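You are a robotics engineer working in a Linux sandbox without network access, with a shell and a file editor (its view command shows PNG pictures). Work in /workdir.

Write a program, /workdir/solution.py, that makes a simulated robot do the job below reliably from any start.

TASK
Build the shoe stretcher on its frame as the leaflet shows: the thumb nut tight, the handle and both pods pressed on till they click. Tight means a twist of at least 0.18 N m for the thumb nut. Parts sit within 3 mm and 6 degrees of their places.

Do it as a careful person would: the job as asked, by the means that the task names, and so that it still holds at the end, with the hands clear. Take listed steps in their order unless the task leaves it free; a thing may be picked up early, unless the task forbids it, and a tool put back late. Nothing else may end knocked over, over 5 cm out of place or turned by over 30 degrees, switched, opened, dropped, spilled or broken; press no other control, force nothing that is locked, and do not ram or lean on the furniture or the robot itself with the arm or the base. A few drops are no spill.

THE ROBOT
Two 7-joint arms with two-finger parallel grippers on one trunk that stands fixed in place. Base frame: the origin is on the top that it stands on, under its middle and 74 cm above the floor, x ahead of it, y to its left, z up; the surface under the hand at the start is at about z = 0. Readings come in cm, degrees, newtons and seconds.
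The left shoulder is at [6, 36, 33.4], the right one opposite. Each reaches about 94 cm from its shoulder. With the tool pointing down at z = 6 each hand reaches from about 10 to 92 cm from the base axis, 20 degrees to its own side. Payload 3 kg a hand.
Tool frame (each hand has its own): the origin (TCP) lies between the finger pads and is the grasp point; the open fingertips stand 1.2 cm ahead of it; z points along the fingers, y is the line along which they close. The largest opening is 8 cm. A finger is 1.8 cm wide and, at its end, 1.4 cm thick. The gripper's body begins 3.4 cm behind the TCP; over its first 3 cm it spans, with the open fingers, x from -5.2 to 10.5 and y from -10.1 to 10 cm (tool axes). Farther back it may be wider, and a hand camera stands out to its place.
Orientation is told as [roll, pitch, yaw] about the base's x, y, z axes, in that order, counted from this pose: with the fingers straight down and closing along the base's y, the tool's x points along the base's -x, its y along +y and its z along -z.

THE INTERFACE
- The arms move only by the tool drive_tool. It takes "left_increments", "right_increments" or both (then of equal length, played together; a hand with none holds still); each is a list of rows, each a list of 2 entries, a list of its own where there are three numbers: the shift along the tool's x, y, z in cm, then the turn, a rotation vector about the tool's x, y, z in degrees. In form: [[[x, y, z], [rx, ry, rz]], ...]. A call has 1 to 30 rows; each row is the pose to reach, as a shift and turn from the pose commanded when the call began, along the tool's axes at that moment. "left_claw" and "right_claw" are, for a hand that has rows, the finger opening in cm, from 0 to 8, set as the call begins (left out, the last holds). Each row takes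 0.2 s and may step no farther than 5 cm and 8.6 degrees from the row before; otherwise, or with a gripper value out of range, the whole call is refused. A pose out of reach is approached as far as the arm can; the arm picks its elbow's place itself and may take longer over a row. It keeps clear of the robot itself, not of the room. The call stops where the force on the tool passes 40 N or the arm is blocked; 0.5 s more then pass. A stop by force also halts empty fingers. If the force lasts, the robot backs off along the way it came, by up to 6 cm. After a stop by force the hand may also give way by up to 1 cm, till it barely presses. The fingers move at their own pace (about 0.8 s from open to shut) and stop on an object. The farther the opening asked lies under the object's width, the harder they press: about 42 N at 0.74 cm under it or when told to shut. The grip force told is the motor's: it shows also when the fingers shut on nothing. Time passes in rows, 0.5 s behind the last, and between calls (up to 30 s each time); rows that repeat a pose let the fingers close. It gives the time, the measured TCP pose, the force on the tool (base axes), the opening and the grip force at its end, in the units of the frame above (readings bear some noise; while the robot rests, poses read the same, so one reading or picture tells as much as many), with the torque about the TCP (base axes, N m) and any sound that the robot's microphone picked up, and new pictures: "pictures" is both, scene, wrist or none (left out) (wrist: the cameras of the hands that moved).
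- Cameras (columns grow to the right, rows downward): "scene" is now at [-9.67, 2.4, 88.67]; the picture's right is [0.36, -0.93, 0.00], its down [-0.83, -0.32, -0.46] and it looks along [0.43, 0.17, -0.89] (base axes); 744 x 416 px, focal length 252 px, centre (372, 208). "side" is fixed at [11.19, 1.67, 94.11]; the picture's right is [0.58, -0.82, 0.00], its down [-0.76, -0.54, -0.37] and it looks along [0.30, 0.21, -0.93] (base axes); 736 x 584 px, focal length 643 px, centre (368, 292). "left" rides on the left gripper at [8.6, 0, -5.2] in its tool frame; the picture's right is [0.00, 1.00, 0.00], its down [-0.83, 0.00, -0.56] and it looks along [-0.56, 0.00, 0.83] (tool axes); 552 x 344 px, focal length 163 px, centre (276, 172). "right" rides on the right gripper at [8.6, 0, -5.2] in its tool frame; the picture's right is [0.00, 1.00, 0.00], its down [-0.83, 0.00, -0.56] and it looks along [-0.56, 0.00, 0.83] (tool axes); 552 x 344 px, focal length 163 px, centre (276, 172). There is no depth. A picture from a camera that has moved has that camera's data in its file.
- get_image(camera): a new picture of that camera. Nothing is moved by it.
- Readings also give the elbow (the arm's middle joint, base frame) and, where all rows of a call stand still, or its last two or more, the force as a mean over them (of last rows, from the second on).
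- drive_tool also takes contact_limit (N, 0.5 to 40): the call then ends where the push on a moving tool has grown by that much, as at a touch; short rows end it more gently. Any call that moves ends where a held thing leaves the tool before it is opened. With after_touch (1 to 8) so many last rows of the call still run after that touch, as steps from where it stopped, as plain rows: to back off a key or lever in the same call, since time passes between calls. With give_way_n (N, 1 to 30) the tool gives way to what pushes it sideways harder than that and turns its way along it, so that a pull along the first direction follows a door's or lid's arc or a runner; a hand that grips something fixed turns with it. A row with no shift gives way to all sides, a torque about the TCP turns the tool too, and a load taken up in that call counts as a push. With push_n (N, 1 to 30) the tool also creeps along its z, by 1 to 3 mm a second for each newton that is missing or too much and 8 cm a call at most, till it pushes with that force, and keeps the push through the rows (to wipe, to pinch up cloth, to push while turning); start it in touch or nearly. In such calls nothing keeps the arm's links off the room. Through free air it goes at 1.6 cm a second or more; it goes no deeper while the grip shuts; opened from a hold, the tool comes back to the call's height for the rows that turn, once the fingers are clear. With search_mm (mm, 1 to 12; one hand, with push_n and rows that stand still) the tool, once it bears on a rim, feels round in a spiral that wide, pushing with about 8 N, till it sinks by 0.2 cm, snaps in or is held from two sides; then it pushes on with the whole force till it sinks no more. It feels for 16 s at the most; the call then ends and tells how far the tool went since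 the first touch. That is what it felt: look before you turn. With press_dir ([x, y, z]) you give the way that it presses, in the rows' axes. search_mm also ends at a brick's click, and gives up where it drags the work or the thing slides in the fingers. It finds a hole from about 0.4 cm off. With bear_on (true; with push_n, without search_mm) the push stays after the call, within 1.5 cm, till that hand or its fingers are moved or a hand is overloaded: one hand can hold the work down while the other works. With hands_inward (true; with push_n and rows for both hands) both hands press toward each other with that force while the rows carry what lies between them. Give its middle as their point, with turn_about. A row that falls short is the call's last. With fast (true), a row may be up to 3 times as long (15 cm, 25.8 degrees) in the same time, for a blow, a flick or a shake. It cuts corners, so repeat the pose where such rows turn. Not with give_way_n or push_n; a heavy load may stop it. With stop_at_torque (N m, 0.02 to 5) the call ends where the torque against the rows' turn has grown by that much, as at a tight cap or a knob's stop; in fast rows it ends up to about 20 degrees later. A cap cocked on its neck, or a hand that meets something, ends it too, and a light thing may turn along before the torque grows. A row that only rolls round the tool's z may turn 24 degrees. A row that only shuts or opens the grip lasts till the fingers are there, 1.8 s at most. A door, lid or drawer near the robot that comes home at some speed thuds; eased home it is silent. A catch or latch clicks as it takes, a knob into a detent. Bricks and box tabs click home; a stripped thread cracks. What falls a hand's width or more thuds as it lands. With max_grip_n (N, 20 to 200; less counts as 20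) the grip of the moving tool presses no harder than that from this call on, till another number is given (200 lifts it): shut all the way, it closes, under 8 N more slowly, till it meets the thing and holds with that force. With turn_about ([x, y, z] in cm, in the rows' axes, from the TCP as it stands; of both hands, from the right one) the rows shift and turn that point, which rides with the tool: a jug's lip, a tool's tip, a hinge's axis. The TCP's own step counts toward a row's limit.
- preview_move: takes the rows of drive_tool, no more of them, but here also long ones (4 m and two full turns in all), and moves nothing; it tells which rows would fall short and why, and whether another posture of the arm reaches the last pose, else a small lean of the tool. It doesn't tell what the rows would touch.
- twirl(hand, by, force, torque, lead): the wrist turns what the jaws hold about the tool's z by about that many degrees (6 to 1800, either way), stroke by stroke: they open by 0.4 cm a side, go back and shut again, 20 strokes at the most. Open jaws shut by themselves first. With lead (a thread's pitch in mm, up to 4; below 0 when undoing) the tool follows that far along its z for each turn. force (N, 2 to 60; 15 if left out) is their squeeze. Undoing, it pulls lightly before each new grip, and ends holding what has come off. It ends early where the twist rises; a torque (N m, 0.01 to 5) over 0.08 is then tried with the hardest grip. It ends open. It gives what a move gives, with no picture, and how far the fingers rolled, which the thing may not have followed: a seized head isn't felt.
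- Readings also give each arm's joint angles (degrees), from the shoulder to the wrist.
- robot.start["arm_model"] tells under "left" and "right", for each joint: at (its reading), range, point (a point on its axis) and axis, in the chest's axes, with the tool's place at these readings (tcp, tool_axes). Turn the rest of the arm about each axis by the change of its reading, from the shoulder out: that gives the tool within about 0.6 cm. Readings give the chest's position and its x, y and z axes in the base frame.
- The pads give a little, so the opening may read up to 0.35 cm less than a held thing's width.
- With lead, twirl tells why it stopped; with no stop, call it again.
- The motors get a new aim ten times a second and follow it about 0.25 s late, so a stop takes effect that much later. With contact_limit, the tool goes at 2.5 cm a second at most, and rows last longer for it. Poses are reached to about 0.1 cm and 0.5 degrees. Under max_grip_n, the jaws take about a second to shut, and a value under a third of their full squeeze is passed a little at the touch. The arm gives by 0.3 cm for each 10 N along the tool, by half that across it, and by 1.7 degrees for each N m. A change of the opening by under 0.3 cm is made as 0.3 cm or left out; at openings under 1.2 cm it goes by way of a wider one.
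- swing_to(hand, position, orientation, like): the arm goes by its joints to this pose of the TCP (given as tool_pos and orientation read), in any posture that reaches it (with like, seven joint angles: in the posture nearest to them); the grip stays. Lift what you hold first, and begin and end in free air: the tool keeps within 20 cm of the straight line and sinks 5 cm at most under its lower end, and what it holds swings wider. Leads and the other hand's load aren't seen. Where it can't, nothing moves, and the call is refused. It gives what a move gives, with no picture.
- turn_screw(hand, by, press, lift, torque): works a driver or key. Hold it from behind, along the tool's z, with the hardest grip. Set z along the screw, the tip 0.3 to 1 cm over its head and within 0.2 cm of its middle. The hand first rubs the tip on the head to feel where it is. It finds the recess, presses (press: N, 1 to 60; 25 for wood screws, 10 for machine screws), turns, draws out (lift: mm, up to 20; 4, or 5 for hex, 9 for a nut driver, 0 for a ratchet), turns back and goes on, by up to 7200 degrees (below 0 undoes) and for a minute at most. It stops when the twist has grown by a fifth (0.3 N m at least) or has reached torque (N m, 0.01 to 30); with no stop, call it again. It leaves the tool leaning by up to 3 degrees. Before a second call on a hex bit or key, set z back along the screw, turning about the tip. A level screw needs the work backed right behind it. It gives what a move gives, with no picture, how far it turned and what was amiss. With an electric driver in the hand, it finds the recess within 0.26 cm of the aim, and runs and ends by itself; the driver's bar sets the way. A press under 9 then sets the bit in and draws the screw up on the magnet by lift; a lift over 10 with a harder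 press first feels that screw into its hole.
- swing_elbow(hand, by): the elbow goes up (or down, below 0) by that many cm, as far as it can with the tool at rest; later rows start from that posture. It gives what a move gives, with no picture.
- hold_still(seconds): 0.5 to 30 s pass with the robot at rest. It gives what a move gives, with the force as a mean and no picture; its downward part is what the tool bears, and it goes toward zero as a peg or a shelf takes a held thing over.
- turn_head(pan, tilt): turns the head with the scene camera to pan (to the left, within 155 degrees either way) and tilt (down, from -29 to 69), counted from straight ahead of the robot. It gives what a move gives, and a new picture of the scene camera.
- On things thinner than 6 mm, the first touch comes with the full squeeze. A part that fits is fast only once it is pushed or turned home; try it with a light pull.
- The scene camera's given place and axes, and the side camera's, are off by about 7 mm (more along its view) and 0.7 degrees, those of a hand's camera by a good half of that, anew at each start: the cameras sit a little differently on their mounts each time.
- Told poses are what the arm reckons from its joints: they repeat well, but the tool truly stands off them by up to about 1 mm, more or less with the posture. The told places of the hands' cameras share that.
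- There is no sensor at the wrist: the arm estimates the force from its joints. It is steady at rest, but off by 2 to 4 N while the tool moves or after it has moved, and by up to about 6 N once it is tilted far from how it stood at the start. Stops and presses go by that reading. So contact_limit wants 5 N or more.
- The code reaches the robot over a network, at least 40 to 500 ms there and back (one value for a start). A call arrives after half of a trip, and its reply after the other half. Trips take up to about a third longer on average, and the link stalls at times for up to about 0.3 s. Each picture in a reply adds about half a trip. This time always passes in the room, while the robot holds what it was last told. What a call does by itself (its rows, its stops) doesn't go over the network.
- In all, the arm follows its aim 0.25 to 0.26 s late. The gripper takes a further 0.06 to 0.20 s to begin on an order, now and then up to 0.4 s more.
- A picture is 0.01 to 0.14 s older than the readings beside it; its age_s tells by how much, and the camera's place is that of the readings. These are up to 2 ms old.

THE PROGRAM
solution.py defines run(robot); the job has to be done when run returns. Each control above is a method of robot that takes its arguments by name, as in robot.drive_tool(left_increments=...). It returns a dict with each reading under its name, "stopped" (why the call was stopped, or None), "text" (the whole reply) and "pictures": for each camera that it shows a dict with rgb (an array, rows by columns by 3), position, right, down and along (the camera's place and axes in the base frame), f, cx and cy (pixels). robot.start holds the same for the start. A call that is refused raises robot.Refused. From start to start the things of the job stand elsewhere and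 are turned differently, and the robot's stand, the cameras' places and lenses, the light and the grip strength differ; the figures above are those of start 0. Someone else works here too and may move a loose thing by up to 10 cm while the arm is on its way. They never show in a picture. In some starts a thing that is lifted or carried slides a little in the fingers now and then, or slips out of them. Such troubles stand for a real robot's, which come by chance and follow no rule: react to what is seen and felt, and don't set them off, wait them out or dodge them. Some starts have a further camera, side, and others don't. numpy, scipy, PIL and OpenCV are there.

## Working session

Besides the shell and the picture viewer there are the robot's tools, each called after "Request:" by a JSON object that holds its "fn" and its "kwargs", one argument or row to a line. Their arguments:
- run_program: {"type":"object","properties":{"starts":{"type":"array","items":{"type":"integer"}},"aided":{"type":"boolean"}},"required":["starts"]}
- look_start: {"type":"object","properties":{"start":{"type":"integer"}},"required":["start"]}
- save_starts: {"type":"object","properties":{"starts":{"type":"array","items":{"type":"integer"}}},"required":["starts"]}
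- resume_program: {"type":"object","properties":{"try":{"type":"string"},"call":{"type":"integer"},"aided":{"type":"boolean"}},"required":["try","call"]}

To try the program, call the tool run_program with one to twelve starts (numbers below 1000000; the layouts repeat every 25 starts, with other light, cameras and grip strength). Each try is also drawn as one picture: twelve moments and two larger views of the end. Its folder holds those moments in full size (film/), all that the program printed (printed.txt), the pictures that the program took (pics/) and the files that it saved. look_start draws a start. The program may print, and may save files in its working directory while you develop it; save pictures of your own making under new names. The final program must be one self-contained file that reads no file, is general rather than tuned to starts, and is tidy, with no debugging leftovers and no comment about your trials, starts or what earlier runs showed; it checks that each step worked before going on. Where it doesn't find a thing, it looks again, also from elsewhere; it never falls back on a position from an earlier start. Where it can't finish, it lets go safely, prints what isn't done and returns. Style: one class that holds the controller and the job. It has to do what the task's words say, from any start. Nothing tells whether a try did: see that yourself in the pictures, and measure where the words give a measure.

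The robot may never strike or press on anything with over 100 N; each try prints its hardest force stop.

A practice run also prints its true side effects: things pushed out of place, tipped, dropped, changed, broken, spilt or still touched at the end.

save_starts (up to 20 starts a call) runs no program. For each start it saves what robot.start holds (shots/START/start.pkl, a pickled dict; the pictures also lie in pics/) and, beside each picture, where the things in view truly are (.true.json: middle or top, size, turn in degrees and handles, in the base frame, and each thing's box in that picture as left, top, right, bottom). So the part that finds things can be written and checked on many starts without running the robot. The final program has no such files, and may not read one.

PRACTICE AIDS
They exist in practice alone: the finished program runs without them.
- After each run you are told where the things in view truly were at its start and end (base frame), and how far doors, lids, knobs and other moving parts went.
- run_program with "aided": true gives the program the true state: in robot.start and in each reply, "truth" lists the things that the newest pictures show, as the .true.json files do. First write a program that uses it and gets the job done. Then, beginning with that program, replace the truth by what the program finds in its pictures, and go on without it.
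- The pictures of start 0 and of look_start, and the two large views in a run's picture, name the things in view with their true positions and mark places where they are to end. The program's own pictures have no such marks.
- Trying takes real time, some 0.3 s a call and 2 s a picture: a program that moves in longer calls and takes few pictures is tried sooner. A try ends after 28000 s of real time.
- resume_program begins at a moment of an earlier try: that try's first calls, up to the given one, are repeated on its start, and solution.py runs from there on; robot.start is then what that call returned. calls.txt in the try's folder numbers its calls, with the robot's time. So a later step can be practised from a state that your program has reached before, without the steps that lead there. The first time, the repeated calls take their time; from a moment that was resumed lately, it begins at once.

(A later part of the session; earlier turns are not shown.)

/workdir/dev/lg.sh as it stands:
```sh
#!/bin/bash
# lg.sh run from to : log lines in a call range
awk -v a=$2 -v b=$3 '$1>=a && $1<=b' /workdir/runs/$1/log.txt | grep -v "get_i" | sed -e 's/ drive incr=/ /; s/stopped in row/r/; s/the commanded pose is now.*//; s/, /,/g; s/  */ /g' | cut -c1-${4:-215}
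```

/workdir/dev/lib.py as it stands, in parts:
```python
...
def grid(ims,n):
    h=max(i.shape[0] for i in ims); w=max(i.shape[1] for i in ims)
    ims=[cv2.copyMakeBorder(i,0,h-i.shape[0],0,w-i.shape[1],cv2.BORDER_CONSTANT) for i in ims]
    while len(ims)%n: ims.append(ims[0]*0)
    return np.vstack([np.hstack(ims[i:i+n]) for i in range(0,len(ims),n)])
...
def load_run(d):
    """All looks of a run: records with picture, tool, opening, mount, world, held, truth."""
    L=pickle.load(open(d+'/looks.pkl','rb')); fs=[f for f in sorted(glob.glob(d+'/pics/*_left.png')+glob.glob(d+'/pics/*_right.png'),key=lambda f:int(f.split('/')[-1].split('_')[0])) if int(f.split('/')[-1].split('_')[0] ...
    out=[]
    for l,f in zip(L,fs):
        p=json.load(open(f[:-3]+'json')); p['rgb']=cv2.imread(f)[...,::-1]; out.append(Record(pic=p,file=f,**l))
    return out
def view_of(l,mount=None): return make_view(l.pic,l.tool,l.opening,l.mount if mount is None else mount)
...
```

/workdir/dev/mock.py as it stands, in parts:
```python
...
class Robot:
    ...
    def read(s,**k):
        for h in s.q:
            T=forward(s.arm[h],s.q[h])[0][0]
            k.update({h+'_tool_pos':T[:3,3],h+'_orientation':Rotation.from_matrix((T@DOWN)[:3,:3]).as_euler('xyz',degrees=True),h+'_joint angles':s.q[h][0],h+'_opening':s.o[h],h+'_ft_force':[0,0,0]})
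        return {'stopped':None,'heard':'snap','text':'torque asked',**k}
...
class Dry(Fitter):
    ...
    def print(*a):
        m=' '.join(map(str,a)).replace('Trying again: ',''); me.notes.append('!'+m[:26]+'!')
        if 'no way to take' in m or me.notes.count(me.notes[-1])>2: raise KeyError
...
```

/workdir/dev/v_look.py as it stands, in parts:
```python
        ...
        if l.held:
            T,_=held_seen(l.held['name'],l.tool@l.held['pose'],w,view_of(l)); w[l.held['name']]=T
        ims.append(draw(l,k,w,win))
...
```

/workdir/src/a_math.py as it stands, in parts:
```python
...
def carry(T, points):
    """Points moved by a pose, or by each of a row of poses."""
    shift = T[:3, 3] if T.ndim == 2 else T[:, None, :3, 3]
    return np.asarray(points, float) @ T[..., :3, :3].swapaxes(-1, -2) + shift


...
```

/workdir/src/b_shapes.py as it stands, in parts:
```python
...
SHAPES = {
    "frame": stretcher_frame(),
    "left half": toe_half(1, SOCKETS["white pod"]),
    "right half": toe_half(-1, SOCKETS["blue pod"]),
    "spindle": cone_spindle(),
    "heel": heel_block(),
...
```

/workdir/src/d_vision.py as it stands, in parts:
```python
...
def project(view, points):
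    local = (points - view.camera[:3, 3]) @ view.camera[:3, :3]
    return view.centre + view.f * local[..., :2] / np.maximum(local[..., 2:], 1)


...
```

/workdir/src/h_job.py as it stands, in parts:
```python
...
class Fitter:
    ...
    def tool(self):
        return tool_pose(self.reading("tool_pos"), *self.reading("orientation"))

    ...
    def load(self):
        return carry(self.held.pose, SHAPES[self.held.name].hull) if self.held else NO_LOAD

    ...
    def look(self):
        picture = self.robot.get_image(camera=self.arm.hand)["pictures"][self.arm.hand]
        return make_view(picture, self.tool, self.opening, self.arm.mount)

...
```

Request:
{"fn": "run_program", "kwargs": {
  "starts": [1,2,8,10,12,19],
  "aided": true
}}

```text
start 1: the program ran to its end; ended at 361 s after 172 calls; force stops 0; side effects: none; picture: runs/027_start1/film.png
truly, at the start (base frame, cm): left toe half middle [46.1, 3.6, 2.2], turned -88.0 degrees; right toe half middle [23.9, 3.3, 2.2], turned -97.0 degrees; heel block middle [38.8, 43.5, 2.2], turned -154.0 degrees; cone spindle middle [27.8, 25.8, 2.6], turned 88.0 degrees; knurled wheel middle [49.8, 35.5, 3.4], turned 148.0 degrees; yoke plate middle [49.9, 29.2, 1.8], turned -89.0 degrees; thumb nut middle [46.7, 15.4, 1.1], turned 96.0 degrees; stretcher handle middle [28.2, 39.5, 2.6], turned 88.0 degrees; white bunion pod middle [29.6, 9.7, 0.8], turned -5.0 degrees; blue bunion pod middle [36.8, -6.9, 0.8], turned 134.0 degrees; leaflet middle [64.6, 17.0, 13.3], turned -90.0 degrees; green strap end middle [33.7, 61.6, 0.6], turned -90.0 degrees; green strap middle [43.5, 61.5, 0.4]; red strap end middle [35.6, 67.6, 0.6], turned -90.0 degrees; stretcher frame middle [36.5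, 14.8, 4.0], turned -90.0 degrees; red strap middle [43.5, 67.6, 0.4]
truly, at the end (base frame, cm): left toe half middle [38.9, 8.3, 3.6], turned -90.0 degrees; right toe half middle [34.3, 8.4, 3.6], turned -90.0 degrees; heel block middle [38.8, 43.5, 2.2], turned -154.0 degrees; cone spindle middle [27.8, 25.8, 2.6], turned 88.0 degrees; knurled wheel middle [49.8, 35.5, 3.4], turned 148.0 degrees; yoke plate middle [49.9, 29.2, 1.8], turned -89.0 degrees; thumb nut middle [46.7, 15.4, 1.1], turned 96.0 degrees; stretcher handle middle [28.2, 39.5, 2.6], turned 88.0 degrees; white bunion pod middle [29.5, -8.6, 0.8], turned -90.0 degrees; blue bunion pod middle [36.8, -6.9, 0.8], turned 134.0 degrees; cork sandal sole middle [43.5, 78.1, 2.0], turned 0.0 degrees; red strap middle [43.5, 67.6, 0.4]; green strap middle [43.5, 61.5, 0.4]
107 Trying again: no way to a pose was found.
115 Trying again: no way to a pose was found.
123 Trying again: no way to a pose was found.
131 Trying again: no way to a pose was found.
139 Trying again: no way to a pose was found.
147 Trying again: no way to a pose was found.
155 Trying again: no way to a pose was found.
163 Trying again: no way to a pose was found.
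171 Trying again: no way to a pose was found.
171 Stopped: the spindle could not be mounted.
172 Not done: spindle, heel, yoke, nut, wheel, handle, white pod, blue pod.

start 2: the program ran to its end; ended at 311 s after 171 calls; force stops 0; side effects: none; picture: runs/027_start2/film.png
truly, at the start (base frame, cm): left toe half middle [44.9, -10.6, 2.2], turned -79.0 degrees; right toe half middle [21.5, -8.0, 2.2], turned -98.0 degrees; heel block middle [48.1, 39.9, 2.2], turned 6.0 degrees; cone spindle middle [24.1, 20.3, 2.6], turned 87.0 degrees; knurled wheel middle [45.2, 29.8, 3.4], turned 97.0 degrees; yoke plate middle [45.9, 23.5, 1.8], turned -83.0 degrees; thumb nut middle [28.9, 1.8, 0.7], turned -125.0 degrees; stretcher handle middle [24.8, 34.0, 2.6], turned 87.0 degrees; white bunion pod middle [27.6, 20.5, 0.8], turned -11.0 degrees; blue bunion pod middle [31.3, -8.0, 0.8], turned 84.0 degrees; leaflet middle [64.6, 12.0, 13.3], turned -90.0 degrees; green strap end middle [33.7, 56.6, 0.6], turned -90.0 degrees; green strap middle [43.5, 56.5, 0.4]; stretcher frame middle [36.5, 9.8, 4.0], turned -90.0 degrees; fittings board middle [46.4, 19.9, 1.0], turned -83.0 degrees; red strap end middle [35.6, 62.6, 0.6], turned -90.0 degrees
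truly, at the end (base frame, cm): left toe half middle [38.8, 3.4, 3.6], turned -90.0 degrees; right toe half middle [34.2, 3.4, 3.6], turned -90.0 degrees; heel block middle [48.1, 39.9, 2.2], turned 6.0 degrees; cone spindle middle [24.2, 20.7, 2.6], turned 78.0 degrees; knurled wheel middle [45.2, 29.8, 3.4], turned 97.0 degrees; yoke plate middle [45.9, 23.5, 1.8], turned -83.0 degrees; thumb nut middle [28.9, 1.8, 0.7], turned -125.0 degrees; stretcher handle middle [24.8, 34.4, 2.6], turned 85.0 degrees; white bunion pod middle [20.2, 5.0, 0.8], turned -30.0 degrees; blue bunion pod middle [31.3, -8.0, 0.8], turned 84.0 degrees; cork sandal sole middle [43.5, 73.1, 2.0], turned 0.0 degrees; green strap end middle [33.7, 56.6, 0.6], turned -90.0 degrees; red strap middle [43.5, 62.6, 0.4]; green strap middle [43.5, 56.5, 0.4]
106 Trying again: no way to a pose was found.
114 Trying again: no way to a pose was found.
122 Trying again: no way to a pose was found.
130 Trying again: no way to a pose was found.
138 Trying again: no way to a pose was found.
146 Trying again: no way to a pose was found.
154 Trying again: no way to a pose was found.
162 Trying again: no way to a pose was found.
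170 Trying again: no way to a pose was found.
170 Stopped: the spindle could not be mounted.
171 Not done: spindle, heel, yoke, nut, wheel, handle, white pod, blue pod.

start 8: the program ran to its end; ended at 738 s after 375 calls; force stops 0; side effects: none; picture: runs/027_start8/film.png
truly, at the start (base frame, cm): left toe half middle [50.5, -8.2, 2.2], turned -89.0 degrees; right toe half middle [27.5, -9.5, 2.2], turned -121.0 degrees; heel block middle [34.4, 32.2, 2.2], turned -42.0 degrees; cone spindle middle [18.5, 16.8, 2.6], turned 73.0 degrees; knurled wheel middle [48.5, 28.4, 3.4], turned 94.0 degrees; yoke plate middle [48.9, 22.0, 1.8], turned -86.0 degrees; thumb nut middle [41.9, 31.4, 0.7], turned -110.0 degrees; stretcher handle middle [22.5, 30.0, 2.6], turned 73.0 degrees; white bunion pod middle [42.9, 36.3, 0.8], turned 123.0 degrees; blue bunion pod middle [41.6, -5.5, 0.8], turned -86.0 degrees; leaflet middle [64.6, 12.0, 13.3], turned -90.0 degrees; green strap middle [43.5, 56.5, 0.4]; green strap end middle [33.7, 56.6, 0.6], turned -90.0 degrees; green strap end middle [53.3, 56.6, 0.6], turned -90.0 degrees; fittings board middle [49.1, 18.4, 1.0], turned -86.0 degrees; red strap middle [43.5, 62.6, 0.4]
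truly, at the end (base frame, cm): left toe half middle [38.9, 3.4, 3.6], turned -90.0 degrees; right toe half middle [30.7, -9.8, 1.9], turned -112.0 degrees; heel block middle [34.4, 32.2, 2.2], turned -42.0 degrees; cone spindle middle [18.5, 16.8, 2.6], turned 73.0 degrees; knurled wheel middle [48.5, 28.4, 3.4], turned 94.0 degrees; yoke plate middle [48.9, 22.0, 1.8], turned -86.0 degrees; thumb nut middle [41.9, 31.4, 0.7], turned -110.0 degrees; stretcher handle middle [22.5, 30.0, 2.6], turned 73.0 degrees; white bunion pod middle [42.9, 36.3, 0.8], turned 123.0 degrees; blue bunion pod middle [41.6, -5.5, 0.8], turned -86.0 degrees; fittings board middle [49.1, 18.4, 1.0], turned -86.0 degrees; stretcher frame middle [36.6, 9.8, 4.0], turned -90.0 degrees; leaflet middle [64.6, 12.0, 13.3], turned -90.0 degrees; spindle rest middle [19.6, 20.3, 1.2], turned -107.0 degrees; green strap middle [43.5, 56.5, 0.4]; wooden caul middle [46.2, -43.0, 1.8], turned -90.0 degrees
111 Trying again: the right half slipped out of the fingers.
149 Trying again: the right half was not found.
185 Trying again: the right half was not found.
221 Trying again: the right half was not found.
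257 Trying again: the right half was not found.
266 Trying again: there is no way to take the right half.
302 Trying again: the right half was not found.
338 Trying again: the right half was not found.
374 Trying again: the right half was not found.
374 Stopped: the right half could not be mounted.
375 Not done: right half, spindle, heel, yoke, nut, wheel, handle, white pod, blue pod.

start 10: the program ran to its end; ended at 689 s after 311 calls; force stops 0; side effects: none; picture: runs/027_start10/film.png
truly, at the start (base frame, cm): left toe half middle [49.1, -10.6, 2.2], turned -80.0 degrees; right toe half middle [25.4, -1.6, 2.2], turned -123.0 degrees; heel block middle [49.7, 37.4, 2.2], turned -163.0 degrees; cone spindle middle [20.5, 20.4, 2.6], turned 72.0 degrees; knurled wheel middle [49.6, 27.1, 3.4], turned 87.0 degrees; yoke plate middle [49.3, 20.8, 1.8], turned -93.0 degrees; thumb nut middle [38.5, 29.6, 0.7], turned -173.0 degrees; stretcher handle middle [24.8, 33.4, 2.6], turned 72.0 degrees; white bunion pod middle [31.8, 26.3, 0.8], turned 111.0 degrees; blue bunion pod middle [42.9, 22.4, 0.8], turned 123.0 degrees; leaflet middle [64.6, 12.0, 13.3], turned -90.0 degrees; green strap middle [43.5, 56.5, 0.4]; green strap end middle [33.7, 56.6, 0.6], turned -90.0 degrees; green strap end middle [53.3, 56.6, 0.6], turned -90.0 degrees; red strap middle [43.5, 62.6, 0.4]; red strap end middle [35.6, 62.6, 0.6], turned -90.0 degrees
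truly, at the end (base frame, cm): left toe half middle [38.7, 3.3, 3.6], turned -90.0 degrees; right toe half middle [34.1, 3.3, 3.6], turned -90.0 degrees; heel block middle [36.5, 16.9, 3.6], turned -91.0 degrees; cone spindle middle [36.5, 16.0, 3.8], turned 0.0 degrees; knurled wheel middle [36.6, 21.9, 3.7], turned -1.0 degrees; yoke plate middle [36.5, 6.6, 5.9], turned -90.0 degrees; thumb nut middle [36.5, 5.5, 6.8], turned 125.0 degrees; stretcher handle middle [36.6, 25.3, 3.8], turned 165.0 degrees; white bunion pod middle [38.9, 2.4, 4.3], turned -50.0 degrees; blue bunion pod middle [33.9, 1.3, 4.0], turned -121.0 degrees; stretcher frame middle [36.5, 9.7, 4.0], turned -90.0 degrees; fittings board middle [49.1, 17.2, 1.0], turned -93.0 degrees; pale lift middle [36.4, -23.0, 0.4], turned -95.0 degrees; dark lift middle [27.5, -22.9, 0.4], turned -83.0 degrees; spindle rest middle [21.6, 23.8, 1.2], turned -108.0 degrees; leaflet middle [64.6, 12.0, 13.3], turned -90.0 degrees
311 The shoe stretcher is built.

start 12: the program ran to its end; ended at 228 s after 157 calls; force stops 0; side effects: none; picture: runs/027_start12/film.png
truly, at the start (base frame, cm): left toe half middle [43.7, -5.9, 2.2], turned -88.0 degrees; right toe half middle [22.6, -1.4, 2.2], turned -117.0 degrees; heel block middle [35.2, 34.7, 2.2], turned -174.0 degrees; cone spindle middle [20.0, 17.1, 2.6], turned 76.0 degrees; knurled wheel middle [47.4, 28.6, 3.4], turned 95.0 degrees; yoke plate middle [48.0, 22.3, 1.8], turned -85.0 degrees; thumb nut middle [31.0, 27.3, 0.7], turned -150.0 degrees; stretcher handle middle [23.3, 30.4, 2.6], turned 76.0 degrees; white bunion pod middle [32.4, -7.5, 0.8], turned -106.0 degrees; blue bunion pod middle [38.0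, 28.6, 0.8], turned 7.0 degrees; leaflet middle [64.6, 12.0, 13.3], turned -90.0 degrees; green strap middle [43.5, 56.5, 0.4]; green strap end middle [53.3, 56.6, 0.6], turned -90.0 degrees; green strap end middle [33.7, 56.6, 0.6], turned -90.0 degrees; red strap end middle [51.4, 62.6, 0.6], turned -90.0 degrees; red strap middle [43.5, 62.6, 0.4]
truly, at the end (base frame, cm): left toe half middle [38.8, 3.4, 3.6], turned -90.0 degrees; right toe half middle [34.2, 3.4, 3.6], turned -90.0 degrees; heel block middle [35.2, 34.7, 2.2], turned -174.0 degrees; cone spindle middle [20.0, 17.1, 2.6], turned 76.0 degrees; knurled wheel middle [47.4, 28.6, 3.4], turned 95.0 degrees; yoke plate middle [48.0, 22.3, 1.8], turned -85.0 degrees; thumb nut middle [31.0, 27.3, 0.7], turned -150.0 degrees; stretcher handle middle [23.3, 30.4, 2.6], turned 76.0 degrees; white bunion pod middle [32.4, -7.5, 0.8], turned -106.0 degrees; blue bunion pod middle [38.0, 28.6, 0.8], turned 7.0 degrees; red strap end middle [35.6, 62.6, 0.6], turned -90.0 degrees; cork sandal sole middle [43.5, 73.1, 2.0], turned 0.0 degrees; green strap end middle [33.7, 56.6, 0.6], turned -90.0 degrees; red strap middle [43.5, 62.6, 0.4]; green strap middle [43.5, 56.5, 0.4]; rubber top piece middle [45.0, -23.0, 0.4], turned -80.0 degrees
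92 Trying again: no way to a pose was found.
100 Trying again: no way to a pose was found.
108 Trying again: no way to a pose was found.
116 Trying again: no way to a pose was found.
124 Trying again: no way to a pose was found.
132 Trying again: no way to a pose was found.
140 Trying again: no way to a pose was found.
148 Trying again: no way to a pose was found.
156 Trying again: no way to a pose was found.
156 Stopped: the spindle could not be mounted.
157 Not done: spindle, heel, yoke, nut, wheel, handle, white pod, blue pod.

start 19: the program ran to its end; ended at 363 s after 165 calls; force stops 0; side effects: none; picture: runs/027_start19/film.png
truly, at the start (base frame, cm): left toe half middle [43.0, -11.1, 2.2], turned -91.0 degrees; right toe half middle [27.4, -6.3, 2.2], turned -73.0 degrees; heel block middle [31.9, 27.7, 2.2], turned 144.0 degrees; cone spindle middle [20.2, 18.0, 2.6], turned 79.0 degrees; knurled wheel middle [48.8, 27.7, 3.4], turned 91.0 degrees; yoke plate middle [48.9, 21.4, 1.8], turned -89.0 degrees; thumb nut middle [40.8, 26.1, 0.7], turned 148.0 degrees; stretcher handle middle [22.8, 31.5, 2.6], turned 79.0 degrees; white bunion pod middle [29.8, 11.2, 0.8], turned 34.0 degrees; blue bunion pod middle [30.2, 35.4, 0.8], turned 112.0 degrees; green strap end middle [53.3, 56.6, 0.6], turned -90.0 degrees; green strap middle [43.5, 56.5, 0.4]; leaflet middle [64.6, 12.0, 13.3], turned -90.0 degrees; red strap end middle [51.4, 62.6, 0.6], turned -90.0 degrees; red strap middle [43.5, 62.6, 0.4]; green strap end middle [33.7, 56.6, 0.6], turned -90.0 degrees
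truly, at the end (base frame, cm): left toe half middle [38.9, 3.3, 3.6], turned -90.0 degrees; right toe half middle [34.2, 3.3, 3.6], turned -90.0 degrees; heel block middle [31.9, 27.7, 2.2], turned 144.0 degrees; cone spindle middle [28.3, -11.0, 0.7], turned 155.0 degrees; knurled wheel middle [48.8, 27.7, 3.4], turned 91.0 degrees; yoke plate middle [48.9, 21.4, 1.8], turned -89.0 degrees; thumb nut middle [40.8, 26.1, 0.7], turned 148.0 degrees; stretcher handle middle [22.8, 31.5, 2.6], turned 80.0 degrees; white bunion pod middle [18.9, -7.7, 0.8], turned 130.0 degrees; blue bunion pod middle [30.2, 35.4, 0.8], turned 112.0 degrees; dark lift middle [27.5, -22.9, 0.4], turned -83.0 degrees; pale lift middle [36.3, -23.0, 0.4], turned -95.0 degrees; oxblood lift middle [25.7, -30.8, 0.4], turned -80.0 degrees; rubber top piece middle [45.0, -23.0, 0.4], turned -80.0 degrees; stretcher frame middle [36.5, 9.7, 4.0], turned -90.0 degrees; wooden caul middle [46.2, -43.0, 1.8], turned -90.0 degrees
115 Trying again: the spindle is no longer where it was seen.
122 Trying again: the spindle is no longer where it was seen.
129 Trying again: the spindle is no longer where it was seen.
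136 Trying again: the spindle is no longer where it was seen.
143 Trying again: the spindle is no longer where it was seen.
150 Trying again: the spindle is no longer where it was seen.
157 Trying again: the spindle is no longer where it was seen.
164 Trying again: the spindle is no longer where it was seen.
164 Stopped: the spindle could not be mounted.
165 Not done: spindle, heel, yoke, nut, wheel, handle, white pod, blue pod.
```

```bash
cd /workdir && dev/lg.sh 027_start12 78 101 200; echo; dev/lg.sh 027_start19 108 122 170 | grep -v "\. [LR]"
```

```text
 78 144 SEAT right half s0.79 off [ 0.03 -0.01 0.03] [-0. 0.4 0.3] TRUE@78 [34.2,3.4,3.6] -90.0 0
 79 146 . L 4 > [34.2,2.08,10.85] [0.0,0.0,-89.9] F [0.4,0.0,-1.2] o 4.06 q 29 8 19 148 -6 23 -34 
 80 146 SEAT right half s0.82 off [ 0.01 -0.01 0.02] [-0.2 0.7 0.5] TRUE@80 [34.2,3.4,3.6] -90.0 0
 80 146 PLAN spindle right mount c1.4 take [19.86 16.49 3.27] 0,0,76 put [36.52 15.66 4.42] 0,0,90 w0.7 n18 1.8s
 81 151 . L 8 > [34.17,2.08,25.05] [0.0,0.0,-89.9] F [0.9,0.3,-0.5] o 4.06 q 30 -12 20 144 5 47 -44 
 82 153 . L swing > [48.0,38.67,32.8] [3.1,0.9,-45.2] F [1.8,-1.1,-0.2] o 4.06 q 2 -22 -4 143 -5 57 -44 
 83 155 . L swing > [26.5,69.9,36.17] [0.3,-0.2,-0.5] F [-0.2,-0.7,0.0] o 4.06 q -26 -32 -28 142 -16 67 -45 
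 84 158 . R 3 > [40.43,-53.61,36.19] [0.1,-0.9,-0.8] F [0.9,-2.7,0.4] o 8.0 q -41 -31 12 144 7 65 -32 
 85 160 . R swing > [44.09,-14.49,44.33] [-4.7,-10.9,36.9] F [1.0,-2.1,1.7] o 8.0 q -31 -47 46 132 34 73 -35 
 86 160 swing_to REFUSED it found no way there; nothing moved
 87 161 . R 3 > [44.11,-14.53,44.33] [-4.6,-10.9,36.9] F [1.0,-1.9,1.6] o 8.0 q -31 -47 46 132 34 73 -35 
 88 161 swing_to REFUSED it found no way there; nothing moved
 89 162 . R 3 > [44.11,-14.53,44.33] [-4.6,-10.9,36.9] F [1.1,-1.9,1.7] o 8.0 q -31 -47 46 132 34 73 -35 
 90 162 swing_to REFUSED it found no way there; nothing moved
 91 164 . R 3 > [44.11,-14.53,44.33] [-4.6,-10.9,36.9] F [1.1,-2.0,1.6] o 8.0 q -31 -47 46 132 34 73 -35 
 92 164 swing_to REFUSED it found no way there; nothing moved
 92 164 !! Trying again: no way to a pose was found.
 92 164 PLAN spindle right mount c1.4 take [19.86 16.49 3.27] 0,0,76 put [36.52 15.66 4.42] 0,0,90 w0.7 n18 1.8s
 93 168 . R 3 > [44.11,-14.53,44.33] [-4.6,-10.9,36.9] F [1.0,-2.0,1.7] o 8.0 q -31 -47 46 132 34 73 -35 
 94 168 swing_to REFUSED it found no way there; nothing moved
 95 169 . R 3 > [44.11,-14.53,44.33] [-4.6,-10.9,36.9] F [1.1,-2.0,1.6] o 8.0 q -31 -47 46 132 34 73 -35 
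 96 169 swing_to REFUSED it found no way there; nothing moved
 97 170 . R 3 > [44.11,-14.53,44.33] [-4.6,-10.9,36.9] F [1.1,-2.0,1.6] o 8.0 q -31 -47 46 132 34 73 -35 
 98 170 swing_to REFUSED it found no way there; nothing moved
 99 172 . R 3 > [44.11,-14.53,44.33] [-4.6,-10.9,36.9] F [1.1,-2.1,1.6] o 8.0 q -31 -47 46 132 34 73 -35 
100 172 swing_to REFUSED it found no way there; nothing moved
100 172 !! Trying again: no way to a pose was found.
100 172 PLAN spindle right mount c1.4 take [19.86 16.49 3.27] 0,0,76 put [36.52 15.66 4.42] 0,0,90 w0.7 n18 1.9s
101 176 . R 3 > [44.11,-14.53,44.33] [-4.6,-10.9,36.9] F [1.0,-2.0,1.6] o 8.0 q -31 -47 46 132 34 73 -35 

108 254 MEAS spindle s0.85 slid [ 0.03 -0. -0.01 -0.35 0.35 -0.31] miss [ 8.86 27.2 0.83] [ 2.7 -0. 10. ] fr [ 0. -0. 0.] c [ 28.36 -11.07 2.78] TRUE@108 [28.4,-11.1,2.7]
112 260 PLAN spindle left mount c0.1 take [ 28.41 -11.52 1.39] 0,-2,-100 put [36.49 15.65 4.42] 0,0,-90 w0.7 n22 0.8s
115 267 SEE spindle 1.60 [ 28.37 -11.01 0.74] hd -100 up [0.04 0. 1. ] 1 TRUE@115 [28.3,-11.0,0.7] 155.0 92
115 267 !! Trying again: the spindle is no longer where it was seen.
120 275 SEE spindle 1.84 [ 28.27 -10.94 0.75] hd -99 up [0.04 0. 1. ] 2 TRUE@120 [28.3,-11.0,0.7] 155.0 92
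120 275 PLAN spindle left mount c0.1 take [ 28.19 -11.46 1.39] 0,-2,-99 put [36.49 15.65 4.42] 0,0,-90 w0.7 n22 0.8s
122 280 SEE spindle 1.56 [ 28.27 -10.9 0.75] hd -99 up [ 0.04 -0. 1. ] 1 TRUE@122 [28.3,-11.0,0.7] 155.0 92
122 280 !! Trying again: the spindle is no longer where it was seen.
```

```bash
cd /workdir && dev/lg.sh 027_start8 62 114 220 | grep -v "swing" | cut -c1-200 | tail -42
```

```text
 73 168 SEAT left half s0.80 off [ 0.01 -0. -0.06] [0. 0.1 0.1] TRUE@73 [38.8,3.4,3.6] -90.0 0
 74 168 SEAT left half s0.80 off [ 0.02 -0. -0.06] [-0. 0. 0.1] TRUE@74 [38.8,3.4,3.6] -90.0 0
 75 171 . L 4 > [38.88,2.26,10.81] [-0.1,0.1,-89.6] F [-1.5,-0.8,0.3] o 4.07 q 4 15 38 142 -21 27 -28 
 76 171 SEAT left half s0.84 off [ 0.02 -0. -0.04] [-0.2 0.1 0. ] TRUE@76 [38.8,3.4,3.6] -90.0 0
 76 171 PLAN right half left mount c0.4 take [ 26.84 -10.48 2.01] 0,0,-121 put [34.15 2.19 6.3 ] 0,0,-90 w3.5 n19 0.5s
 77 175 . L 8 claw=5.6 > [26.88,-10.54,6.41] [-0.1,0.5,-120.8] F [-1.1,-0.7,3.6] o 5.55 q 24 29 37 132 -38 29 -27 
 78 175 SEE right half 2.21 [27.46 -9.46 2.2 ] hd -121 up [-0. -0. 1.] 1 TRUE@78 [27.5,-9.5,2.2] -121.0 0
 79 176 . L 1 > [26.78,-10.47,5.04] [-0.1,-0.1,-121.1] F [0.1,-0.4,3.7] o 5.55 q 25 31 35 131 -40 27 -26 
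 80 179 . L 9 cont=10 > [26.75,-10.48,1.96] [0.2,0.2,-121.1] F [0.3,-0.4,2.7] o 5.55 q 29 35 30 130 -45 25 -23 
 81 181 . L 1 claw=0.0 > [26.77,-10.43,1.97] [0.2,0.2,-121.1] F [0.7,-0.3,2.3] o 3.53 q 29 35 30 130 -45 25 -23 
 83 182 . L 1 > [26.75,-10.4,4.34] [0.2,0.2,-121.1] F [0.8,-0.2,0.5] o 3.53 q 27 32 34 131 -41 26 -25 
 84 184 . L 7 > [34.23,2.21,9.2] [-0.1,0.2,-90.1] F [-0.8,-0.9,2.2] o 3.46 q 7 14 38 147 -23 22 -23 
 85 184 MEAS right half s0.52 slid [ 0.11 -0.09 0.28 0.9 -0.05 0.17] miss [-0.03 -0.13 -5.49] [-0.1 -1. 0.3] fr [-0.04 0.01 0.03] c [34.21 3.52 9.13] TRUE@85 [34.2,3.6,9.1] -92.0 2
 86 186 . L 2 > [34.16,2.0,8.99] [0.7,0.0,-89.6] F [0.6,0.0,2.5] o 3.46 q 9 14 36 147 -25 21 -20 
 87 186 MEAS right half s0.58 slid [ 0.16 -0.1 0.27 0.65 0.09 0.23] miss [ 0.06 0.02 -5.33] [-0.1 0.1 -0.1] fr [-0.04 -0. -0. ] c [34.12 3.36 8.93] TRUE@87 [34.1,3.4,8.9] -92.0 3
 88 189 . L 7 cont=7 > [34.17,1.97,7.98] [0.7,0.1,-89.5] F [-0.4,-1.1,3.6] o 3.46 q 11 16 34 147 -28 21 -18 
 89 189 MEAS right half s0.55 slid [ 0.29 -0.1 0.42 -0.49 6.93 0.32] miss [ 0.05 -0.27 -4.86] [-7. 1.2 -0.1] fr [-0.01 0. 0.02] c [34.12 3.43 7.91] TRUE@89 [34.1,3.3,7.9] -92.0 6
 90 190 . L 1 > [34.19,2.03,8.92] [0.7,0.0,-89.6] F [2.3,-0.2,0.0] o 3.46 q 9 14 36 147 -25 21 -20 
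 91 190 MEAS right half s0.57 slid [ 0.32 -0.11 0.41 -0.89 7.15 0.32] miss [ 0.01 -0.34 -5.8 ] [-7.1 1.6 -0. ] fr [-0.02 0.03 0.04] c [34.13 3.52 8.86] TRUE@91 [34.1,3.3,8.8] -92.0 6
 92 192 . L 2 > [34.2,1.95,9.15] [-0.9,-7.2,-89.7] F [-0.7,0.6,1.4] o 3.46 q 0 15 43 150 -20 14 -28 
 93 192 MEAS right half s0.58 slid [ 0.33 -0.14 0.42 -0.97 7.01 0.52] miss [ 0.07 -0. -5.25] [0.2 0.1 0.3] fr [0.01 0.02 0.03] c [34.12 3.42 8.9 ] TRUE@93 [34.1,3.2,8.9] -92.0 3
 94 194 . L 2 > [34.26,1.96,9.13] [-1.0,-7.2,-89.7] F [-0.3,0.6,1.2] o 3.46 q 0 15 43 150 -20 14 -28 
 95 194 MEAS right half s0.56 slid [ 0.32 -0.15 0.37 -1.14 6.33 0.6 ] miss [-0. -0. -5.21] [0.9 0.2 0.4] fr [-0. 0.01 0.02] c [34.17 3.43 8.91] TRUE@95 [34.2,3.2,8.9] -92.0 3
 96 196 . L 2 > [34.38,1.86,9.08] [-1.2,-6.2,-89.1] F [-1.0,0.9,1.2] o 3.46 q 1 16 43 149 -20 15 -27 
 97 196 MEAS right half s0.57 slid [ 0.32 -0.15 0.3 -2.15 8.21 0.61] miss [-0.07 -0.03 -5.53] [-2. 1. -0.2] fr [ 0.02 -0. 0.03] c [34.27 3.34 9. ] TRUE@97 [34.3,3.1,8.9] -92.0 2
 98 198 . L 2 > [34.31,1.94,9.03] [-2.1,-8.2,-89.3] F [-1.0,0.4,0.6] o 3.46 q -2 16 45 150 -18 14 -30 
 99 198 MEAS right half s0.58 slid [ 0.32 -0.15 0.3 -2.17 8.23 0.63] miss [-0.03 -0.04 -5.27] [-0. 0.2 0.1] fr [-0.02 -0.01 0.02] c [34.21 3.41 8.9 ] TRUE@99 [34.2,3.2,8.8] -92.0 1
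100 200 . L 7 cont=7 > [34.32,1.92,8.09] [-2.2,-8.1,-89.2] F [-1.4,1.2,2.1] o 3.46 q 1 18 41 150 -20 13 -28 
101 200 MEAS right half s0.55 slid [ 0.34 -0.09 0.42 -2.63 14.99 0.35] miss [-0.06 -0.22 -4.91] [-6.9 0.5 -0.1] fr [ 0. -0.01 0.01] c [34.26 3.36 7.98] TRUE@101 [34.2,3.0,7.9] -92.0 7
102 202 . L 1 > [34.32,1.93,8.99] [-2.1,-8.2,-89.3] F [0.5,0.4,0.1] o 3.46 q -2 16 45 150 -18 14 -30 
103 202 MEAS right half s0.61 slid [ 0.35 -0.07 0.41 -2.78 14.91 0.11] miss [-0.07 -0.22 -5.77] [-6.7 0.7 -0.3] fr [0. 0.01 0.04] c [34.28 3.39 8.88] TRUE@103 [34.2,3.0,8.8] -92.0 7
104 204 . L 2 > [34.24,1.85,9.22] [-2.7,-15.0,-89.3] F [-0.8,-0.9,1.6] o 3.46 q -10 19 51 153 -14 7 -36 
105 204 MEAS right half s0.60 slid [ 0.35 -0.06 0.4 -2.86 14.71 0.05] miss [ 0.03 0.12 -5.26] [ 0.4 0.2 -0.3] fr [0.02 0.02 0.06] c [34.21 3.29 8.95] TRUE@105 [34.1,2.9,8.9] -92.0 0
106 206 . L 7 cont=7 > [34.21,1.82,8.28] [-2.7,-14.8,-89.3] F [-0.3,-1.4,2.8] o 3.46 q -5 20 47 152 -15 5 -35 
107 206 MEAS right half s0.56 slid [ 0.34 -0.01 0.42 -3. 21.33 -0.21] miss [ 0.02 -0.04 -5.02] [-6.4 0.4 -0.4] fr [0.01 0.01 0.03] c [34.22 3.21 8.13] TRUE@107 [34.1,2.8,8.0] -93.0 6
108 208 . L 1 > [34.23,1.84,9.1] [-2.7,-15.0,-89.3] F [-0.9,-1.2,-1.2] o 3.46 q -9 19 50 153 -14 6 -36 
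109 208 MEAS right half s0.64 slid [ 0.34 0. 0.44 -2.94 21.48 -0.34] miss [ 0. -0.07 -5.8 ] [-6.5 0.3 -0.5] fr [ 0.02 -0. 0.04] c [34.26 3.23 8.93] TRUE@109 [34.1,2.8,8.8] -92.0 6
110 210 . L 1 > [34.2,1.85,10.05] [-2.8,-14.9,-89.3] F [-0.5,-1.2,-1.4] o 3.46 q -13 18 55 153 -12 8 -37 
111 212 . L 7 > [26.85,-10.81,5.12] [-2.6,-21.5,-121.5] F [-1.3,0.8,2.5] o 0.0 q 9 38 45 137 -26 10 -49 STOP r 7 (left hand): the held thing left the tool; 
111 212 !! Trying again: the right half slipped out of the fingers.
112 213 . L 1 > [26.83,-10.7,7.77] [-2.6,-21.4,-121.4] F [-0.3,-0.8,1.9] o 0.0 q 4 35 50 138 -24 13 -50 
113 215 . L 5 claw=8.0 > [28.69,-8.0,15.03] [-0.2,0.0,-121.7] F [-1.2,-1.0,0.9] o 8.02 q 4 16 56 137 -23 35 -42 
```

```bash
cd /workdir && sed -i 's/T,_=held_seen/_,T=held_seen/' dev/v_look.py && export OMP_NUM_THREADS=1 && python dev/v_look.py 027_start8 82,85,87,99 2 "(130,20,420,300)" && grep -h "MEAS.*half" runs/027*/log.txt | awk '{print $5,$6}' | tr '\n' ' ' | sed 's/half //g' | cut -c1-600
```

```text
s0.67 s0.67 s0.65 s0.67 s0.63 s0.59 s0.63 s0.56 s0.59 s0.82 s0.80 s0.83 s0.85 s0.73 s0.74 s0.75 s0.78 s0.74 s0.77 s0.75 s0.74 s0.78 s0.72 s0.72 s0.73 s0.71 s0.73 s0.74 s0.77 s0.78 s0.73 s0.71 s0.72 s0.76 s0.73 s0.74 s0.71 s0.72 s0.67 s0.65 s0.66 s0.67 s0.62 s0.90 s0.71 s0.72 s0.70 s0.72 s0.52 s0.58 s0.55 s0.57 s0.58 s0.56 s0.57 s0.58 s0.55 s0.61 s0.60 s0.56 s0.64 
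```

View /workdir/pics/look.png

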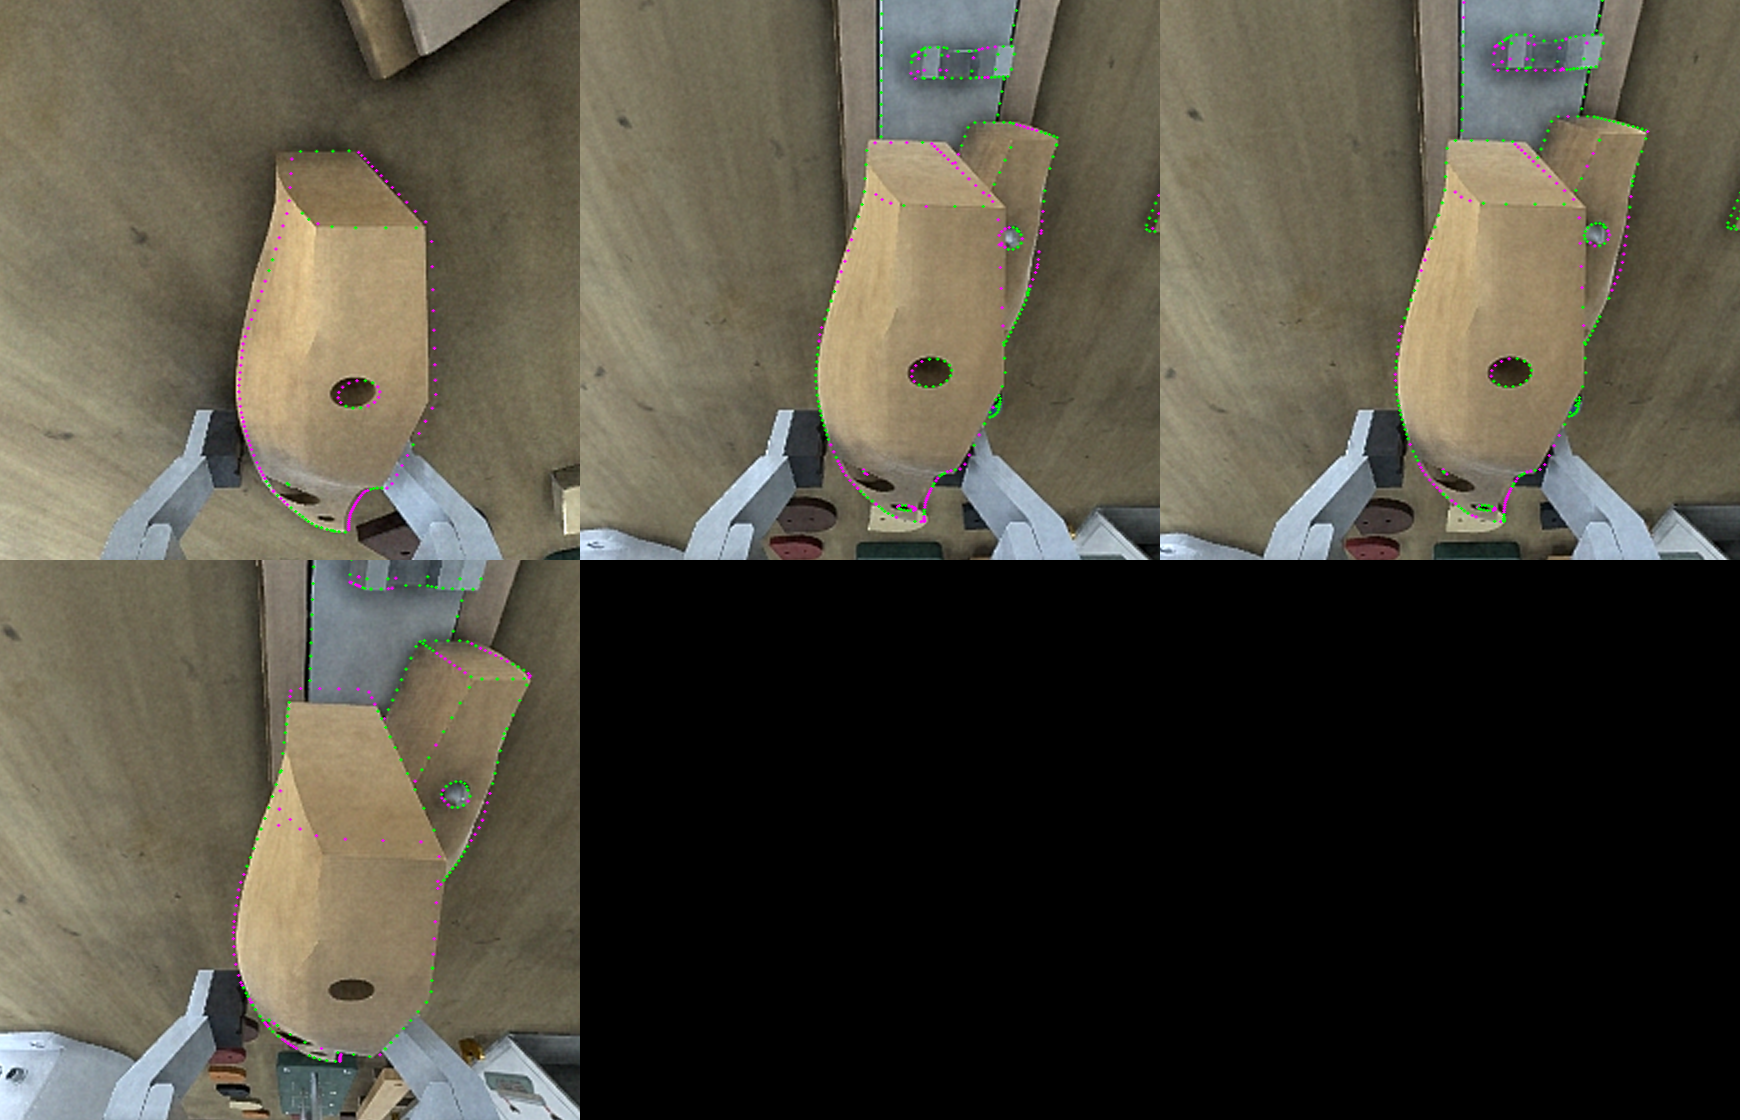

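```bash
cd /workdir && export OMP_NUM_THREADS=1 && cat > dev/v_raw.py <<'EOF'
"""v_raw.py name run:n ...: crops of a part without overlay."""
exec(open('/workdir/dev/lib.py').read())
ims=[]; name=sys.argv[1]
for a in sys.argv[2:]:
    r,n=a.split(':'); l=[l for l in load_run('/workdir/runs/'+r) if l.n==int(n)][0]; v=view_of(l)
    T=l.tool@l.held['pose'] if l.held and l.held['name']==name else l.world[name]
    uv=project(v,carry(T,SHAPES[name].hull)); lo=np.maximum(uv.min(0).astype(int)-10,0); hi=uv.max(0).astype(int)+10
    im=v.image[lo[1]:hi[1],lo[0]:hi[0],::-1]; k=560/max(im.shape[:2])
    im=cv2.resize(im,None,fx=k,fy=k,interpolation=cv2.INTER_CUBIC); im=im+1.0*(im-cv2.GaussianBlur(im,(0,0),12))
    ims.append(np.clip(im*120/im.mean(),0,255).astype(np.uint8))
cv2.imwrite('/workdir/pics/look.png',grid(ims,4))
EOF
grep -h "SEE left half\|SEE right half\|SEAT.*half" runs/027_start10/log.txt | awk '{print $1,$3,$4}' | tr '\n' ';'; python - <<'EOF'
import pickle
from types import SimpleNamespace
exec(open('/workdir/dev/lib.py').read())
L=pickle.load(open('/workdir/runs/027_start10/looks.pkl','rb'))
print([(l['n'],l['held'] and l['held']['name'][:2]) for l in L if l['n']>30 and l['n']<130])
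EOF
```

```text
37 SEE left;37 SEE right;63 SEE left;78 SEAT left;79 SEAT left;81 SEAT left;86 SEE right;101 SEAT right;102 SEAT right;104 SEAT right;[(33, None), (35, None), (37, None), (47, None), (51, None), (54, 'wh'), (63, None), (67, None), (70, 'le'), (72, 'le'), (74, 'le'), (76, 'le'), (78, None), (79, None), (81, None), (86, None), (90, None), (93, 'ri'), (95, 'ri'), (97, 'ri'), (99, 'ri'), (101, None), (102, None), (104, None), (111, None), (115, None), (118, 'sp'), (127, None)]
```

```bash
cd /workdir && export OMP_NUM_THREADS=1 && python dev/v_raw.py "left half" 027_start10:63 027_start10:70 027_start10:81 027_start10:104 027_start8:62 027_start8:76 027_start12:80 027_start10:127 2>&1 | tail -1
```

```text
IndexError: list index out of range
```

```bash
cd /workdir && export OMP_NUM_THREADS=1 && python dev/v_raw.py "left half" 027_start10:63 027_start10:70 027_start10:81 027_start10:104 027_start8:76 027_start12:80 027_start10:127 027_start10:35 2>&1 | tail -1
```

```text
KeyError: 'left half'
```

View /workdir/pics/look.png

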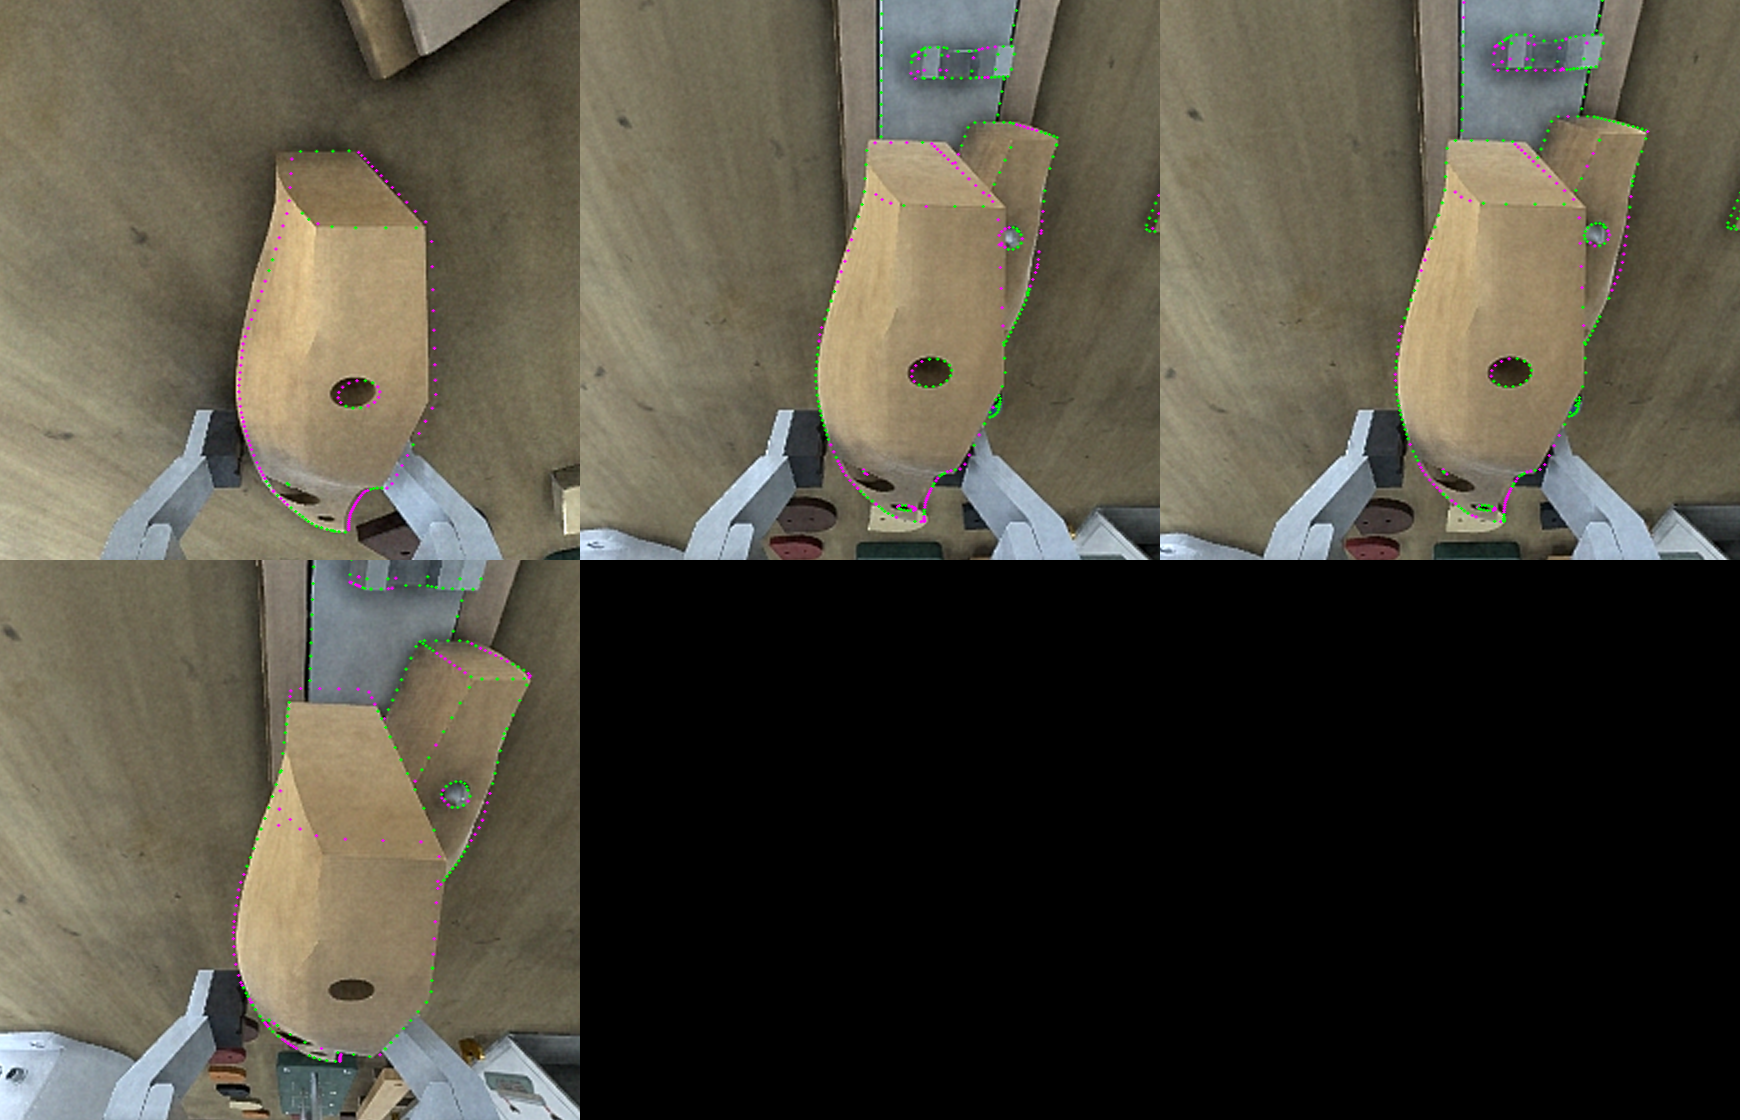

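```bash
cd /workdir && export OMP_NUM_THREADS=1 && rm pics/look.png; python dev/v_raw.py "left half" 027_start10:63 027_start10:70 027_start10:81 027_start10:104 027_start8:76 027_start12:80 027_start10:127 027_start10:111 2>&1 | tail -1; ls pics/look.png
```

```text
pics/look.png
```

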